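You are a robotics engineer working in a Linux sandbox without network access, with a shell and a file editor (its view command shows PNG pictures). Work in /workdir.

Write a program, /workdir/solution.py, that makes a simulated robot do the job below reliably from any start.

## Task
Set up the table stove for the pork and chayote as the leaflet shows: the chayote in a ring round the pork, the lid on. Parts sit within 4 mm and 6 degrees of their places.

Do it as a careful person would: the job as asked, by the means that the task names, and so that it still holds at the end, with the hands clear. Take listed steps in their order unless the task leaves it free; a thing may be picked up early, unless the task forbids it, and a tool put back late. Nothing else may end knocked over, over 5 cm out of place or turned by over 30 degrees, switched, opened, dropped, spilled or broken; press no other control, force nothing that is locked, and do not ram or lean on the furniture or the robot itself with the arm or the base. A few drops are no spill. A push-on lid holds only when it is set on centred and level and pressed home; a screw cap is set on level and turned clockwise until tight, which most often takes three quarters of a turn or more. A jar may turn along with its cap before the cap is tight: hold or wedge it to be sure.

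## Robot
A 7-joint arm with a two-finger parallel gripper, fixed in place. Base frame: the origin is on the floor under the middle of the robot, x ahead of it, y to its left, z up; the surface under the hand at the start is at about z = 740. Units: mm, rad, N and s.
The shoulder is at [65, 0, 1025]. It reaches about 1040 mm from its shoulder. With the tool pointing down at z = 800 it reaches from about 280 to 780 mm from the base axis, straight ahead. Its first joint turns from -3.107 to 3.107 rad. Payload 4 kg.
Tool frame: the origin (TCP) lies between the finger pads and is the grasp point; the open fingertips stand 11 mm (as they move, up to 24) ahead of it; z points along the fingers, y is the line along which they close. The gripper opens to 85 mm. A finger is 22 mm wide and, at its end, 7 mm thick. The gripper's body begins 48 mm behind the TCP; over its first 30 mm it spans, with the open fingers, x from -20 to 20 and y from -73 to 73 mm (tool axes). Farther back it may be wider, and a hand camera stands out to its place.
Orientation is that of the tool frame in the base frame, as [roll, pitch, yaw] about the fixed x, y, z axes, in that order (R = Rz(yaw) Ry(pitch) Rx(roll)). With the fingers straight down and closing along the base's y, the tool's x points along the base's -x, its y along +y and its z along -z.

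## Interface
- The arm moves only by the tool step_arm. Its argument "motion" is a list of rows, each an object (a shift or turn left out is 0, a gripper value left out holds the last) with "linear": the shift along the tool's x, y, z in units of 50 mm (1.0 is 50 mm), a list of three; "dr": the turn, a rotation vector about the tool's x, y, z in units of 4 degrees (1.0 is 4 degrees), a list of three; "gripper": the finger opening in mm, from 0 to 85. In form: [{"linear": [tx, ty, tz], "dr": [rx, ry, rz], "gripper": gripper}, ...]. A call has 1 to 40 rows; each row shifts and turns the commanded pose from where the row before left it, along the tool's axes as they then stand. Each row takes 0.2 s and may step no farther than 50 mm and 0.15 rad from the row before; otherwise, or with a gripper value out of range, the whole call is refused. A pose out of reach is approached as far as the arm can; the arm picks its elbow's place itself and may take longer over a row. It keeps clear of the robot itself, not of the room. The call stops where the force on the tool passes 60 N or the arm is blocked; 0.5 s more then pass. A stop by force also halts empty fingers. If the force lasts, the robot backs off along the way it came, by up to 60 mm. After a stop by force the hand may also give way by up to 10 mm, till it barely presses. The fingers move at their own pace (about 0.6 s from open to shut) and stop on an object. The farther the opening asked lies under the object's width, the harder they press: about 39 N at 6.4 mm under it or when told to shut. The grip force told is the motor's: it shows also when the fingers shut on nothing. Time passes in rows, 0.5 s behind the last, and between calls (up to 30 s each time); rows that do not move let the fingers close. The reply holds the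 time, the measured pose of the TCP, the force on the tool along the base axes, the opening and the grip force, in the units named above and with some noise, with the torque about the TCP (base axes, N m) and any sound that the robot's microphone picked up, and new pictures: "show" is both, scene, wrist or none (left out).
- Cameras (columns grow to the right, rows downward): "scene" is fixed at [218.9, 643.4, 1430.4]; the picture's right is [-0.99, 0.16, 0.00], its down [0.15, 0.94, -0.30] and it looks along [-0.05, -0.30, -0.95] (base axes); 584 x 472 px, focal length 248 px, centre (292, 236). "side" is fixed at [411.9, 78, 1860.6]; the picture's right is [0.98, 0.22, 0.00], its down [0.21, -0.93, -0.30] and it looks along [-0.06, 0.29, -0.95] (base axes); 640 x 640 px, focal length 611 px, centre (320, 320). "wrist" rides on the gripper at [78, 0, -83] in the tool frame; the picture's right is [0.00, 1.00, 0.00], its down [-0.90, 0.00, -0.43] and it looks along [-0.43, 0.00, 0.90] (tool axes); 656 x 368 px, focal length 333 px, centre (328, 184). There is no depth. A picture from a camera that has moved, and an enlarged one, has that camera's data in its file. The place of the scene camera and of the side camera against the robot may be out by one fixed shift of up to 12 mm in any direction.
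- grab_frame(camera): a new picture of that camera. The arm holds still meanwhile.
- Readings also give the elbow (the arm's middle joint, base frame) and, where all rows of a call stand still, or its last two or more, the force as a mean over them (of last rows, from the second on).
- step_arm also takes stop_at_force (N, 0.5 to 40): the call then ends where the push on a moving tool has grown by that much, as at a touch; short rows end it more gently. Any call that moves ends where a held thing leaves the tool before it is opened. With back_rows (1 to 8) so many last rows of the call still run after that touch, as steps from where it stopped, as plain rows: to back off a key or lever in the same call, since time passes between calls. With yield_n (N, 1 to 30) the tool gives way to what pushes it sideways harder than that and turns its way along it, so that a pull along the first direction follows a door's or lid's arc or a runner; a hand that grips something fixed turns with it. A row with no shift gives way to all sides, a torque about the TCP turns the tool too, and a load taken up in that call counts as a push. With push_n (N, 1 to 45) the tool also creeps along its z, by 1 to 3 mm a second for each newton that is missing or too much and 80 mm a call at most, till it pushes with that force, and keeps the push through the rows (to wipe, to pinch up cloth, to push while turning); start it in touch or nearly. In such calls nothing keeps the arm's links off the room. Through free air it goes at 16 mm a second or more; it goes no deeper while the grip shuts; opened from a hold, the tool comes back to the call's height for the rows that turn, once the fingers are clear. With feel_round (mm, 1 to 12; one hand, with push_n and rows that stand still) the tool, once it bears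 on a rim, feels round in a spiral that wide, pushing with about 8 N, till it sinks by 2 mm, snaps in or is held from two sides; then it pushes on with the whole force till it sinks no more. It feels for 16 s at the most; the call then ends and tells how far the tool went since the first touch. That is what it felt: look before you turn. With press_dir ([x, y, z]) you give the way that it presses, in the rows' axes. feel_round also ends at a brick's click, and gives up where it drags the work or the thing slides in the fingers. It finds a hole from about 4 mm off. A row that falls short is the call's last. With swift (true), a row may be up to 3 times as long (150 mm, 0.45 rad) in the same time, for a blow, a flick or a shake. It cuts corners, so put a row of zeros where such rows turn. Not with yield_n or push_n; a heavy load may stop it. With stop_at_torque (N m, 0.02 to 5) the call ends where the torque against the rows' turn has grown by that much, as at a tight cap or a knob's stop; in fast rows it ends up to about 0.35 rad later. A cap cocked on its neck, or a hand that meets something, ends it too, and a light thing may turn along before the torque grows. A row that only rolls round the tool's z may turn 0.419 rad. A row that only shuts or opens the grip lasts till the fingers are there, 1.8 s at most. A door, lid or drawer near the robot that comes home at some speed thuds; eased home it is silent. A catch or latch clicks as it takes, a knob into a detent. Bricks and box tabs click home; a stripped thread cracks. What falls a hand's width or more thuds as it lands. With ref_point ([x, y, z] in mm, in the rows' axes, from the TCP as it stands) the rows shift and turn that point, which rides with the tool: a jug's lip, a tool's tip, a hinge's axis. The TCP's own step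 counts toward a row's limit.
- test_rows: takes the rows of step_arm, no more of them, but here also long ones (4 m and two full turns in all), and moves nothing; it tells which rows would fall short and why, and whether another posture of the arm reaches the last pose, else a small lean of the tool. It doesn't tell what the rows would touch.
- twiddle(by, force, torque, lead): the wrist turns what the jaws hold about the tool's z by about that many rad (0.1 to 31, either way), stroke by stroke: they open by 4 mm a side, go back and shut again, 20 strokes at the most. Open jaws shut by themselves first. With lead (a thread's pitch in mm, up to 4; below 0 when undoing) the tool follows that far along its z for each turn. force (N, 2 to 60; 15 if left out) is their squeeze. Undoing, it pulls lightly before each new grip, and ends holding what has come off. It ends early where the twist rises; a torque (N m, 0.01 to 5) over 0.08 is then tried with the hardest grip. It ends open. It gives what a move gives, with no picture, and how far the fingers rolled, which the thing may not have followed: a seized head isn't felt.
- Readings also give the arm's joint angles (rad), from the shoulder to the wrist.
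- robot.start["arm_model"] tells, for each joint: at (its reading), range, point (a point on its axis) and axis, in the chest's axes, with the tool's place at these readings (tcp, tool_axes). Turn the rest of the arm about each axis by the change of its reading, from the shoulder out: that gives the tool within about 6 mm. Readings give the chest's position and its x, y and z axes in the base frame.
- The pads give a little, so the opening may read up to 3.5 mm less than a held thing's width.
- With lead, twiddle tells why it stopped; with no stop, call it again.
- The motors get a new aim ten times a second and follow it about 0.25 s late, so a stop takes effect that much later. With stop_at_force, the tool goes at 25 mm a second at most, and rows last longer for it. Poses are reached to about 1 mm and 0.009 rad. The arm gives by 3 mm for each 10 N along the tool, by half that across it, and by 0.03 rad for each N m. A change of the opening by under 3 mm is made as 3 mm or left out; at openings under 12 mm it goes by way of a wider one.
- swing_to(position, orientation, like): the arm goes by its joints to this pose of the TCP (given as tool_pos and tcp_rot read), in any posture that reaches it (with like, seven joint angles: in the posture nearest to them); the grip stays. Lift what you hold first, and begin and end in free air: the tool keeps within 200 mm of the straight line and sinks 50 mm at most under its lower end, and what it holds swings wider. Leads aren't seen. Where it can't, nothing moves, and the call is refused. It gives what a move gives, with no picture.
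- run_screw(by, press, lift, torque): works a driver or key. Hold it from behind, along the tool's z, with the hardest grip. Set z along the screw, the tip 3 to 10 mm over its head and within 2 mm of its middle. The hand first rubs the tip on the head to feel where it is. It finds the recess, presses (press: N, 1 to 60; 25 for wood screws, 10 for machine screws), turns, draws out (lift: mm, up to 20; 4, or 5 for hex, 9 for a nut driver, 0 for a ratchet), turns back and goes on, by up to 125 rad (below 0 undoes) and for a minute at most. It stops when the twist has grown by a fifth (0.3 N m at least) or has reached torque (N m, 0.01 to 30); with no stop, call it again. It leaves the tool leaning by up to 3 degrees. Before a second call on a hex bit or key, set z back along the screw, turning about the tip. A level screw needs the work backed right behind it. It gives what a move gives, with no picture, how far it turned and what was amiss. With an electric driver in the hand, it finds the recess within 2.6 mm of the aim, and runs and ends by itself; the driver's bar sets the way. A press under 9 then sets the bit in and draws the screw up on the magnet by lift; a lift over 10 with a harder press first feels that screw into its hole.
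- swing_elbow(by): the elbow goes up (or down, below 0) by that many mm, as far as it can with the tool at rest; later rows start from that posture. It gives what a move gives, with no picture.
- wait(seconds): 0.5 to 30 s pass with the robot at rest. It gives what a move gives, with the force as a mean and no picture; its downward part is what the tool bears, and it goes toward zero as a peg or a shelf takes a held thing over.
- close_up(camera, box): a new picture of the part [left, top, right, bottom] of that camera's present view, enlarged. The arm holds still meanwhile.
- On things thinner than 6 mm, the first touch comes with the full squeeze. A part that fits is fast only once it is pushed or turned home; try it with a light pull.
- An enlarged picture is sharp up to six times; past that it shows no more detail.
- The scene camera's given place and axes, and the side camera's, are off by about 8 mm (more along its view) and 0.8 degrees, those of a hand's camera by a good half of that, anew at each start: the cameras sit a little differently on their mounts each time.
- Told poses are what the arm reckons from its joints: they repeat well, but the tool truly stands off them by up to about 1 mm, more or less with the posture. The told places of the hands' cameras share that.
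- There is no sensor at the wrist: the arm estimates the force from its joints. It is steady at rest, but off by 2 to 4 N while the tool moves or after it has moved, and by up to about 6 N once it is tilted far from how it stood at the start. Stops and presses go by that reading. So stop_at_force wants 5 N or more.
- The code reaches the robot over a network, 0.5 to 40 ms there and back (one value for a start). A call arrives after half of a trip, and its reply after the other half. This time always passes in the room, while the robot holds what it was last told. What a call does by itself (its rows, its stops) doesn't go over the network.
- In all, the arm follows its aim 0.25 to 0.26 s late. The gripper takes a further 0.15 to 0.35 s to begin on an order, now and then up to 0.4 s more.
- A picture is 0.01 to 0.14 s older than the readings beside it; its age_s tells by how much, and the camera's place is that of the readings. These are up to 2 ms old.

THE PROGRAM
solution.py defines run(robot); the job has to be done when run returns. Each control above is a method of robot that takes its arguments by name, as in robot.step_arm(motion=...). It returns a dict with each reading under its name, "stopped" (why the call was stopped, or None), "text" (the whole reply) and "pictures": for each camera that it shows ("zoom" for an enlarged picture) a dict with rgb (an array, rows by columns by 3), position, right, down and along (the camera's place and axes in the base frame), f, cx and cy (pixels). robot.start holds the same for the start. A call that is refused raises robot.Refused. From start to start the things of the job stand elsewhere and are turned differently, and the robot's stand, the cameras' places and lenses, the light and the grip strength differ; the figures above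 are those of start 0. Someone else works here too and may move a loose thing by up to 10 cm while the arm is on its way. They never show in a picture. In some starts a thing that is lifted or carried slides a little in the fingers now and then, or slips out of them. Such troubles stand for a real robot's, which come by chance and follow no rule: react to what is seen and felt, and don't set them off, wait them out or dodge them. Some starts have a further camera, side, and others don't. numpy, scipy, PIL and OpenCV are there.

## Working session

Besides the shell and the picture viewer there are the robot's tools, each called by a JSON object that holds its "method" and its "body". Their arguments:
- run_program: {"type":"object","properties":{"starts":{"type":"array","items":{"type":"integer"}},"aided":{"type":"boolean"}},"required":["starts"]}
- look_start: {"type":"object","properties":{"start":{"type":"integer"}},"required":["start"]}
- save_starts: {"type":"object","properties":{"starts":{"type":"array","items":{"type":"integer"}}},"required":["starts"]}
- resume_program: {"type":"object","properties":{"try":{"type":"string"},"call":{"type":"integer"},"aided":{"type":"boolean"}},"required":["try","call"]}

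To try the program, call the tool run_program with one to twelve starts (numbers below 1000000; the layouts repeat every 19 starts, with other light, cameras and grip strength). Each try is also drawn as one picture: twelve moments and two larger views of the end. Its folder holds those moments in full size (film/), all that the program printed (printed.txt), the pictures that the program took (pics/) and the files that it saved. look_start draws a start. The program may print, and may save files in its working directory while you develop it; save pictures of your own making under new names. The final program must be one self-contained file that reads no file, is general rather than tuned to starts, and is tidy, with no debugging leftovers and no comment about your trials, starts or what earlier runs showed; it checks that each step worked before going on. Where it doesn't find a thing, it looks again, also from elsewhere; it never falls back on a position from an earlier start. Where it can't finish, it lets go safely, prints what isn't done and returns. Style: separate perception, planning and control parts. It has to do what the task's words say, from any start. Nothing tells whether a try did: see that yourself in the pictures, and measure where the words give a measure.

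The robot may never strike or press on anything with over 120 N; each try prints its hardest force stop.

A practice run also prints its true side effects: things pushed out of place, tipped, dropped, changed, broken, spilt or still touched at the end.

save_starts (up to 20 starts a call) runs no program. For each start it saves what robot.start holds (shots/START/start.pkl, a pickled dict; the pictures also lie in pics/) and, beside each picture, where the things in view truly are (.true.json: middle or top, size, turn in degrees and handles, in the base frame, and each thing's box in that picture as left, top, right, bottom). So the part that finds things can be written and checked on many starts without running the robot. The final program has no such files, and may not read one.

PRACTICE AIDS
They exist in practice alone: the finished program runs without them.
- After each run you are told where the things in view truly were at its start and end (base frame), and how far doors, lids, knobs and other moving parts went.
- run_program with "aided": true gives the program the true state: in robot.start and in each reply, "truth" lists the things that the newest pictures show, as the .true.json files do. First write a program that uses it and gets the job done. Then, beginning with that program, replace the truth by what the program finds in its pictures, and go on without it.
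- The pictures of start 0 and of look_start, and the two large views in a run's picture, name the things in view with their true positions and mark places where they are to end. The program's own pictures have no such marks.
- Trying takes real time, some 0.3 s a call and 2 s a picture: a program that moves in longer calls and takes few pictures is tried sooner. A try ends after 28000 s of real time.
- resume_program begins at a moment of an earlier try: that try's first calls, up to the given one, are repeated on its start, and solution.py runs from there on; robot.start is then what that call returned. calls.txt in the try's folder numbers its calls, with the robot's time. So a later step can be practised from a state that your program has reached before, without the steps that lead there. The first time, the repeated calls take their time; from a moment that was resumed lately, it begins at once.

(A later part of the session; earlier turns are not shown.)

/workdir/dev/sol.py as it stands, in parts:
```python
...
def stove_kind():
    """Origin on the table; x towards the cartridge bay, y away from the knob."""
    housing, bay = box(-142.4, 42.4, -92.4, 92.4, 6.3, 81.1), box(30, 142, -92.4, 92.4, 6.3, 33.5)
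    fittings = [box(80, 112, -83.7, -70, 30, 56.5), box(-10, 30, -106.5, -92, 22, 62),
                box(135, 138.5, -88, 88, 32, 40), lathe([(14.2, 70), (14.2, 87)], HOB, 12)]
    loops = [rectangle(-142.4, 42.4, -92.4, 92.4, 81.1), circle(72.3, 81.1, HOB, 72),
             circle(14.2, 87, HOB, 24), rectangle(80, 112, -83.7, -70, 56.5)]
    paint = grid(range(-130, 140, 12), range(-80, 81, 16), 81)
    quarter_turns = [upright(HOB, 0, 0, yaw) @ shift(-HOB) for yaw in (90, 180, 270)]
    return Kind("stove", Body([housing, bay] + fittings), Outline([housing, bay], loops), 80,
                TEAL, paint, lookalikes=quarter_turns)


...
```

```bash
cd /workdir/dev; grep "!!\|=> misfit\|Not done\|set up\|NOPLAN" ../runs/044_start149/dev.txt | sed -E 's/ +/ /g; s/cartridge //; s/stopped in row.*//; s/ piece//' | cut -c1-110 | grep -v "raised Slipped\|search" | head -60
```

```text
#103 => misfit 1.3 0.1 [-0.6 1.2 -0. ] ERR [-0. 0. -0.6] yaw 0.4 tilt 0/1 [84] 
#118 !! DROP cover 0.87
#160 => misfit 0.3 0.4 [-0.3 0.1 0.7] ERR [-0.1 0.3 -0.2] yaw -0.0 tilt 0/0 [78] 
#191 => misfit 0.7 0.4 [-0.2 -0.7 0.9] ERR [ 0.3 -0.4 0.2] yaw -0.3 tilt 0/0 [61] 
#212 !! DROP burner head 0.25
#260 => misfit 0.3 0.0 [ 0.2 -0.3 0.3] ERR [ 0.7 -0.7 -0.4] yaw -0.1 tilt 0/0 [69] 
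#279 NOPLAN pan [569.9 654.2 749.3] y79.4 t1.0 1 0.3s
#287 !! DROP pan 0.73
#322 !! staged False pan [569.9 654.2 749.3] y79.4 t1.0
#380 !! set_down FAILED [ 1.5 -1.5 5.9] 3.5 29.4 [-0.3, -1.3, -0.2]
#387 !! put back
#399 !! stove [577.9 251.2 739.4] y-89.6 t0.0
#411 !! transfer raised Moved() None None None
#447 => misfit 0.3 144.3 [ 0. -0.3 0.9] ERR [ 1.2 -0.6 0.3] yaw -0.0 tilt 0/0 [74, 71] 
#476 => misfit 2.0 0.2 [0.9 1.8 1.1] ERR [-0.1 -0.9 0.4] yaw 0.2 tilt 0/0 [74] 
#497 !! DROP chayote 0.28
#538 => misfit 0.3 1.1 [0. 0.3 0.5] ERR [-0.4 -0.2 -0.3] yaw 0.4 tilt 0/0 [93] 
#538 NOPLAN chayote [453.1 150.8 752.9] y119.1 t96.6 40 0.1s
#566 => misfit 0.8 1.9 [0.5 0.6 0.4] ERR [ 0.1 -0.5 -0.4] yaw 0.3 tilt 0/0 [92, 89] 
#587 !! DROP pork 0.46
#629 => misfit 1.0 0.7 [ 0.9 -0.6 0.2] ERR [-0.2 -0.5 -0.8] yaw -0.4 tilt 0/0 [91, 89, 85] 
#650 !! DROP lid 0.57
#702 !! transfer raised Blocked('the fingers met something') 
#715 !! transfer raised Blocked('the fingers met something') 
#729 !! transfer raised Blocked('the fingers met something') 
#742 !! transfer raised Blocked('the fingers met something') 
#755 !! transfer raised Blocked('the fingers met something') 
#768 !! transfer raised Blocked('the fingers met something') 
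#781 !! transfer raised Blocked('the fingers met something') 
#795 !! transfer raised Blocked('the fingers met something') 
#808 !! transfer raised Blocked('the fingers met something') 
#822 !! transfer raised Blocked('the fingers met something') 
#836 !! transfer raised Blocked('the fingers met something') 
#850 !! transfer raised Blocked('the fingers met something') 
Not done: cover, lid (a cartridge cover would not go into its place).
```

```bash
cd /workdir; ls; ls dev; wc -l dev/src/*.py
```

```text
dev
pics
runs
shots
solution.py
start0
above.png
b1.py
b2.py
base.py
bias.py
bias2.pkl
bias2.py
build.py
c1.py
c2.py
c3.py
c4.py
calls.py
chain.py
cont.py
core.py
cov.py
d1.py
d2.py
d3.py
d4.py
d5.py
d6.py
d7.py
drop.py
ed.py
fa.py
fb.py
fg.py
fg2.py
final_021.py
final_023.py
final_043.py
food.npz
food2.npz
forget.py
jo.py
jv.py
leaf.png
leafr.png
lib.py
logwrap.py
m1.py
m2.py
m3.py
measure.py
mkcont.py
mont.py
mv.py
mv2.py
off.py
p1.py
p2.py
p3.py
probe.py
prof.py
rep.py
rep.sh
seg.sh
shove.py
sol.py
sol_019.py
src
src_019
src_021
src_023
src_039
src_040
src_041
src_043
stitch.py
stop2.py
strip.py
sv.py
t1.py
t2.py
t3.py
t4.py
t5.py
tl.py
trace.py
verify.py
verify021.py
verify043.py
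why.py
x_survey.py
  178 dev/src/1_geometry.py
  191 dev/src/2_models.py
  518 dev/src/3_perception.py
  464 dev/src/4_planning.py
  480 dev/src/5_control.py
  211 dev/src/6_job.py
 2042 total
```

```bash
cd /workdir; cp dev/final_043.py solution.py; cat dev/src/1_geometry.py dev/src/2_models.py
```

```text
"""Sets up the table stove as its leaflet shows.

Cartridge, cover, pan support, burner head, pan, eight chayote pieces in a ring, three pork
pieces inside it, lid. Each part is found with the hand camera, fitted with a model of its
outline, picked, checked in the hand, set down and measured again in its place.

Sections: geometry, models, perception, planning, control, job.
Lengths are in mm and angles in degrees unless a name says otherwise; a pose is a 4 x 4 matrix.
"""
from contextlib import suppress
from dataclasses import dataclass, field
from functools import cached_property, lru_cache
from itertools import product

import cv2
import numpy as np
from numpy.linalg import inv, norm
from scipy import ndimage
from scipy.spatial import ConvexHull
from scipy.spatial.transform import Rotation


# ======================================================================================
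# Geometry
# ======================================================================================

def frame(axes, origin):
    pose = np.eye(4)
    pose[:3, :3], pose[:3, 3] = axes, origin
    return pose


def shift(x=0.0, y=0.0, z=0.0):
    return frame(np.eye(3), (x, y, z))


def turn(x=0.0, y=0.0, z=0.0):
    """The turn by a rotation vector."""
    return frame(cv2.Rodrigues(np.radians([x, y, z]))[0], 0)


def upright(x, y, z, yaw=0.0):
    return shift(x, y, z) @ turn(z=yaw)


def apply(pose, points):
    return np.asarray(points, float) @ pose[:3, :3].T + pose[:3, 3]


def nudged(pose, step):
    """The pose after a step (shift, rotation vector) along its own axes."""
    return pose @ shift(*step[:3]) @ turn(*step[3:])


def step_between(start, end):
    change = inv(start) @ end
    return np.r_[change[:3, 3], Rotation.from_matrix(change[:3, :3]).as_rotvec(degrees=True)]


def levers(pose, hinges):
    """As columns, the pose's step for one degree about each hinge (a point and a direction)."""
    points, directions = apply(inv(pose), hinges[:, 0]), hinges[:, 1] @ pose[:3, :3]
    return np.c_[np.radians(np.cross(points, directions)), directions].T


def apart(a, b):
    """Distance and angle between two poses."""
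    step = step_between(a, b)
    return norm(step[:3]), norm(step[3:])


def tilt(pose):
    return np.degrees(np.arccos(np.clip(pose[2, 2], -1, 1)))


def heading(vector):
    return np.degrees(np.arctan2(vector[1], vector[0]))


def wrapped(angle):
    return (angle + 180) % 360 - 180


def ramp(value, zero, one):
    return np.clip((value - zero) / (one - zero), 0, 1)


def box(x0, x1, y0, y1, z0, z1):
    return np.array(list(product((x0, x1), (y0, y1), (z0, z1))), float)


def bevelled_box(x0, x1, y0, y1, z0, z1, bevel):
    inset = bevel * np.array([[0, 0, 1, -1, 1, -1], [1, -1, 0, 0, 1, -1], [1, -1, 1, -1, 0, 0]])
    return np.vstack([box(*limits) for limits in inset + (x0, x1, y0, y1, z0, z1)])


def rectangle(x0, x1, y0, y1, z):
    return np.array([(x0, y0, z), (x1, y0, z), (x1, y1, z), (x0, y1, z)], float)


def circle(radius, z, x=0.0, sides=48):
    angles = np.arange(sides) * 2 * np.pi / sides
    return np.c_[x + radius * np.cos(angles), radius * np.sin(angles), np.full(sides, z)]


def lathe(profile, x=0.0, sides=32):
    return np.vstack([circle(radius, z, x, sides) for radius, z in profile])


def grid(xs, ys, z):
    return np.array(list(product(xs, ys, [z])), float)


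class Body:
    """A union of convex solids, each given by its corners."""

    def __init__(self, solids):
        self.hulls = [ConvexHull(corners) for corners in solids]
        self.planes = [np.unique(hull.equations.round(4), axis=0) for hull in self.hulls]
        self.corners = np.vstack(solids)

    def surface(self, spacing):
        """Points spread over the solids' faces."""
        points = [self.corners]
        for hull in self.hulls:
            for a, b, c in hull.points[hull.simplices]:
                n = int(np.ceil(max(norm(b - a), norm(c - a)) / spacing))
                i, j = np.nonzero(np.add.outer(np.arange(n + 1), np.arange(n + 1)) <= n)
                points.append(a + np.outer(i / n, b - a) + np.outer(j / n, c - a))
        points = np.vstack(points)
        cells = np.round(points / (0.7 * spacing)) @ (1e8, 1e4, 1)
        return points[np.unique(cells, return_index=True)[1]]

    def distance(self, points):
        """A lower bound of each point's distance from the body; negative inside."""
        return np.min([(points @ p[:, :3].T + p[:, 3]).max(-1) for p in self.planes], axis=0)

    def hides(self, points, eye, margin):
        """Which points the body, grown by the margin, hides from the eye."""
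        hidden = np.zeros(len(points), bool)
        for planes in self.planes:
            at_point = points @ planes[:, :3].T + planes[:, 3] - margin
            fall = at_point - (planes[:, :3] @ eye + planes[:, 3] - margin)
            crossing = at_point / np.where(abs(fall) < 1e-9, 1e-9, fall)
            enter = np.where(fall >= 0, crossing, 0).max(1, initial=0)
            leave = np.where(fall < 0, crossing, 1).min(1, initial=1)
            hidden |= enter < leave
        return hidden


class Outline:
    """Short pieces of edge that show in a picture: rims of convex solids, and sharp loops."""

    def __init__(self, solids, loops=(), spacing=5.0):
        edges = []
        for corners in solids:
            hull = ConvexHull(corners)
            for i, others in enumerate(hull.neighbors):
                for j in others[others > i]:
                    normals = hull.equations[[i, j], :3]
                    if normals[0] @ normals[1] < 0.9999:
                        a, b = corners[np.intersect1d(hull.simplices[i], hull.simplices[j])]
                        edges.append((a, b, normals))
        for loop in loops:
            edges += [(a, b, np.zeros((2, 3))) for a, b in zip(loop, np.roll(loop, 1, axis=0))]
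        pieces = []
        for a, b, normals in edges:
            n = max(1, round(norm(b - a) / spacing))
            pieces += [(a + (b - a) * (k + 0.5) / n, (b - a) / n, *normals) for k in range(n)]
        self.points, self.spans, self.left, self.right = np.swapaxes(pieces, 0, 1)

    def facing(self, eye):
        """Middles and spans of the pieces that are edges as seen from the eye."""
        sight = eye - self.points
        on_rim = (sight * self.left).sum(1) * (sight * self.right).sum(1) <= 0
        return self.points[on_rim], self.spans[on_rim]


# ======================================================================================
# Models: the parts, their places on the leaflet, the hand
# ======================================================================================

TABLE = 740.0       # rough height of the table; the stove's fit gives the exact one
BOARD = 10.0        # thickness of the boards that the parts lie on


@dataclass(frozen=True)
class Colour:
    hue: float          # Lab hue
    leeway: float       # how far the hue may differ
    strength: float     # least chroma, as a share of the lightness


@dataclass(eq=False)
class Kind:
    name: str
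    body: Body
    outline: Outline
    face: float                     # height of what shows best from above
    colour: Colour = None
    paint: np.ndarray = None        # points that have the colour
    period: float = 360.0           # the yaw after which it looks the same
    spin_axis: int = None           # the axis about which it is round
    lookalikes: list = ()           # turns after which it looks nearly the same
    fair_fit: float = 0.5           # share of its outline that close views have to show
    soft: bool = False

    @cached_property
    def cloud(self):
        return self.body.surface(2.5 if self.soft else 5.0)

    def bottom(self, pose):
        return apply(pose, self.body.corners)[:, 2].min()

    def resting(self, pose, height):
        """The pose, raised or lowered till its lowest point is at that height."""
        return shift(z=height - self.bottom(pose)) @ pose


TEAL = Colour(185, 40, 0.10)
HOB = -50.0         # x of the burner's axis in the stove's frame


def stove_kind():
    """Origin on the table; x towards the cartridge bay, y away from the knob."""
    housing, bay = box(-142.4, 42.4, -92.4, 92.4, 6.3, 81.1), box(30, 142, -92.4, 92.4, 6.3, 33.5)
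    fittings = [box(80, 112, -83.7, -70, 30, 56.5), box(-10, 30, -106.5, -92, 22, 62),
                box(135, 138.5, -88, 88, 32, 40), lathe([(14.2, 70), (14.2, 87)], HOB, 12)]
    loops = [rectangle(-142.4, 42.4, -92.4, 92.4, 81.1), circle(72.3, 81.1, HOB, 72),
             circle(14.2, 87, HOB, 24), rectangle(80, 112, -83.7, -70, 56.5)]
    paint = grid(range(-130, 140, 12), range(-80, 81, 16), 81)
    quarter_turns = [upright(HOB, 0, 0, yaw) @ shift(-HOB) for yaw in (90, 180, 270)]
    return Kind("stove", Body([housing, bay] + fittings), Outline([housing, bay], loops), 80,
                TEAL, paint, lookalikes=quarter_turns)


def cartridge_kind():
    """Origin in the middle; the valve points along -y."""
    lying = turn(x=-90)
    profiles = ([(32.8, 65.2), (33.3, 57.6), (33.3, -31.6), (27.8, -42.1), (16.4, -49)],
                [(16, -49), (16, -54.2)], [(2.8, -54.2), (2.8, -65)])
    solids = [apply(lying, lathe(profile)) for profile in profiles]
    bands = [apply(lying, circle(33.3, y, sides=32)) for y in (-27, 3, 27.5, 57.6)]
    paint = grid(range(-24, 25, 6), (-21, -15, -9, -3, 34, 40, 46, 52), 25)
    return Kind("gas cartridge", Body(solids), Outline(solids, bands), 18, Colour(57, 16, 0.55),
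                paint, spin_axis=1, lookalikes=[turn(z=180)])


def cover_kind():
    """Origin in the middle of its lower edge; the grip bar is on the +x side."""
    solids = [box(-48.8, 48.8, -92.3, 92.3, 0, 49.5), bevelled_box(12, 26, -25, 25, 48.5, 65, 2)]
    loops = [rectangle(-48.8, 48.8, -92.3, 92.3, 49.5)]
    paint = grid(range(-40, 41, 8), range(-80, 81, 8), 49.5)
    paint = paint[(abs(paint[:, 0] - 19) > 14) | (abs(paint[:, 1]) > 30)]
    return Kind("cartridge cover", Body(solids), Outline(solids, loops), 49.5, TEAL, paint,
                lookalikes=[turn(z=180)])


def support_kind():
    """Origin under the middle of the ring; the arms lie on the diagonals."""
    foot = [(r, y, z) for y in (-2.9, 2.9) for r, z in ((51, 5.6), (68, 5.6), (68, 34), (40, 34))]
    solids = [apply(turn(z=yaw), piece) for yaw in range(45, 360, 90)
              for piece in (box(40, 85.6, -2.9, 2.9, 33, 41.5), foot)]
    solids.append(lathe([(70.9, 0), (70.9, 5.6)], sides=64))
    return Kind("pan support", Body(solids), Outline(solids, [circle(30.3, 5.6)], 4), 8,
                period=90, lookalikes=[turn(z=a) for a in range(10, 90, 10)], fair_fit=0.38)


def burner_kind():
    solids = [lathe([(26.8, 0), (27.5, 11), (27.5, 13), (24.6, 16)])]
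    paint = lathe([(7, 16), (14, 16), (21, 16)], sides=12)
    return Kind("burner head", Body(solids), Outline(solids, [circle(24.6, 16, sides=32)]), 13,
                Colour(82, 20, 0.55), paint, period=1, spin_axis=2)


def pan_kind():
    """Origin under the middle of the bowl; the handle points along -y."""
    profile = [(91.5, 0), (102.3, 9.5), (110.2, 59), (107.4, 61.7)]
    section = [(r, 0, z) for r, z in profile]
    wall = [np.vstack([apply(turn(z=yaw + side), section) for side in (0, 15)])
            for yaw in range(0, 360, 15)]
    handle = [bevelled_box(-13.5, 13.5, -244.6, -134.3, 45.7, 59.9, 3.8),
              box(-10.8, 10.8, -135, -107.6, 45, 53)]
    floor = lathe([(91.5, 0), (95, 4.5)], sides=24)
    outline = Outline([lathe(profile, sides=64)] + handle, [circle(108.8, 62.4, sides=64)])
    return Kind("pan", Body(wall + handle + [floor]), outline, 60)


def lid_kind():
    knob = lathe([(15.1, 38.3), (17.6, 40.8), (17.6, 49.7), (15.1, 52.2)])
    glass = lathe([(100, 6), (100, 11.1), (55, 22), (10, 26)], sides=24)
    rim = lathe([(104, 0), (112, 6), (112, 10.4)], sides=24)
    loops = [circle(112, 10.4, sides=96), circle(100.6, 11.1, sides=96)]
    return Kind("lid", Body([knob, glass, rim]), Outline([knob], loops), 10, period=1, spin_axis=2)


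def food_kind(name, corners, colour):
    """Origin in the middle; x along the piece."""
    solids = [np.array(corners)]
    return Kind(name, Body(solids), Outline(solids, spacing=2.0), 0, colour, soft=True)


STOVE, CARTRIDGE, COVER, SUPPORT = stove_kind(), cartridge_kind(), cover_kind(), support_kind()
BURNER, PAN, LID = burner_kind(), pan_kind(), lid_kind()
CHAYOTE = food_kind("chayote piece", [
    (-19.7, -13.7, -13.4), (20.5, -16.3, -13.4), (15.2, 12.7, -13.4), (-15.2, 15.4, -13.4),
    (-13.9, -10.7, 13.0), (6.2, -12.2, 9.6), (15.0, -4.0, 7.2), (12.7, 9.2, 6.5),
    (-11.1, 10.3, 10.9)], Colour(117, 22, 0.13))
PORK = food_kind("pork piece", [
    (-17.2, -8.2, 5.5), (-18.0, 10.4, -5.2), (-18.5, 9.3, 3.8), (17.9, -8.1, -4.5),
    (18.2, -10.3, 5.5), (14.5, 11.5, -2.0), (16.3, 8.7, 5.7), (-12.2, -12.8, -5.9),
    (-13.6, -12.4, 4.0), (-14.3, 11.4, -6.1), (-8.6, 13.3, 5.1), (11.9, -13.9, -6.9),
    (16.7, -12.0, 5.4), (10.2, 13.3, -5.4), (10.3, 13.2, 4.8), (-16.3, -11.1, -5.7),
    (-10.3, -11.2, 7.8), (-13.2, 10.0, -8.2), (-12.5, 9.0, 6.9), (16.8, -10.8, -6.0),
    (12.1, -10.6, 8.2), (15.0, 10.2, -8.2), (14.8, 11.4, 3.2), (0.7, 14.2, 0.3),
    (1.8, -14.0, 4.0), (0.0, 0.0, 8.5), (17.3, 4.1, 3.1), (-18.4, 1.7, 0.8),
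    (-12.0, -9.0, -8.2), (12.0, -10.0, -8.2)], Colour(18, 30, 0.17))

PAN_PLACE = upright(HOB, 0, 112, -50)
PAN_FLOOR = 117.0


def ring(kind, radius, angles):
    return [kind.resting(upright(HOB, 0, 0, a) @ upright(radius, 0, 0, 90), PAN_FLOOR + 0.4)
            for a in angles]


# The leaflet's steps: each kind of part with its places in the stove's frame.
STEPS = [
    (CARTRIDGE, [upright(96, -1, 45)]),
    (COVER, [upright(93.5, 0, 33.7)]),
    (SUPPORT, [upright(HOB, 0, 70)]),
    (BURNER, [upright(HOB, 0, 80)]),
    (PAN, [PAN_PLACE]),
    (CHAYOTE, ring(CHAYOTE, 67.7, (90, 135, 45, 180, 0, 225, 315, 270))),
    (PORK, ring(PORK, 27.0, (90, 210, 330))),
    (LID, [upright(HOB, 0, 168)]),
]

SHOULDER = np.array([60.0, 0.0, 1025.0])
UPPER_ARM, FOREARM, HAND_LENGTH = 421.0, 314.0, 310.0
DOWN = turn(x=180)                                              # fingers down, camera ahead
CAMERA = shift(77, 0, -83) @ turn(y=-25.5) @ turn(z=90)         # roughly, in the tool's frame


def fingertip(gap):
    """How far the fingertips stand ahead of the tool's origin."""
    return np.sqrt(57 ** 2 - (gap / 2 - 5.2) ** 2) - 32.3


@lru_cache(maxsize=None)
def fingers(gap):
    """Both fingers with their links, in the tool's frame."""
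    y, z = gap / 2, fingertip(gap)
    link = np.radians(34) - np.arcsin((y - 5.2) / 57)
    joint_y, joint_z = 30.6 + 31.7 * np.cos(link), -83 + 31.7 * np.sin(link)
    pad = [(y, z), (y + 7.5, z), (y + 13, z - 6), (y + 15, z - 40), (y, z - 40)]
    knuckle = [(y + 2, z - 37), (y + 15, z - 37), (y + 29, z - 45), (y + 32, z - 50),
               (joint_y + 7, joint_z), (joint_y + 4, joint_z - 9), (25, -90), (8, -75)]
    return Body([np.array([(x, side * a, b) for a, b in section for x in (-half, half)])
                 for side in (-1, 1) for section, half in ((pad, 11), (knuckle, 18))])


PALM = Body([
    box(-20, 20, -35, 35, -80, -60), box(-38, 38, -42, 42, -145, -78),
    box(-66, -30, -28, 28, -155, -95), box(30, 80, -50, 50, -195, -135),
    apply(CAMERA, box(-22, 22, -22, 22, -32, 0)), lathe([(48, -135), (52, -340)], sides=10)])
```

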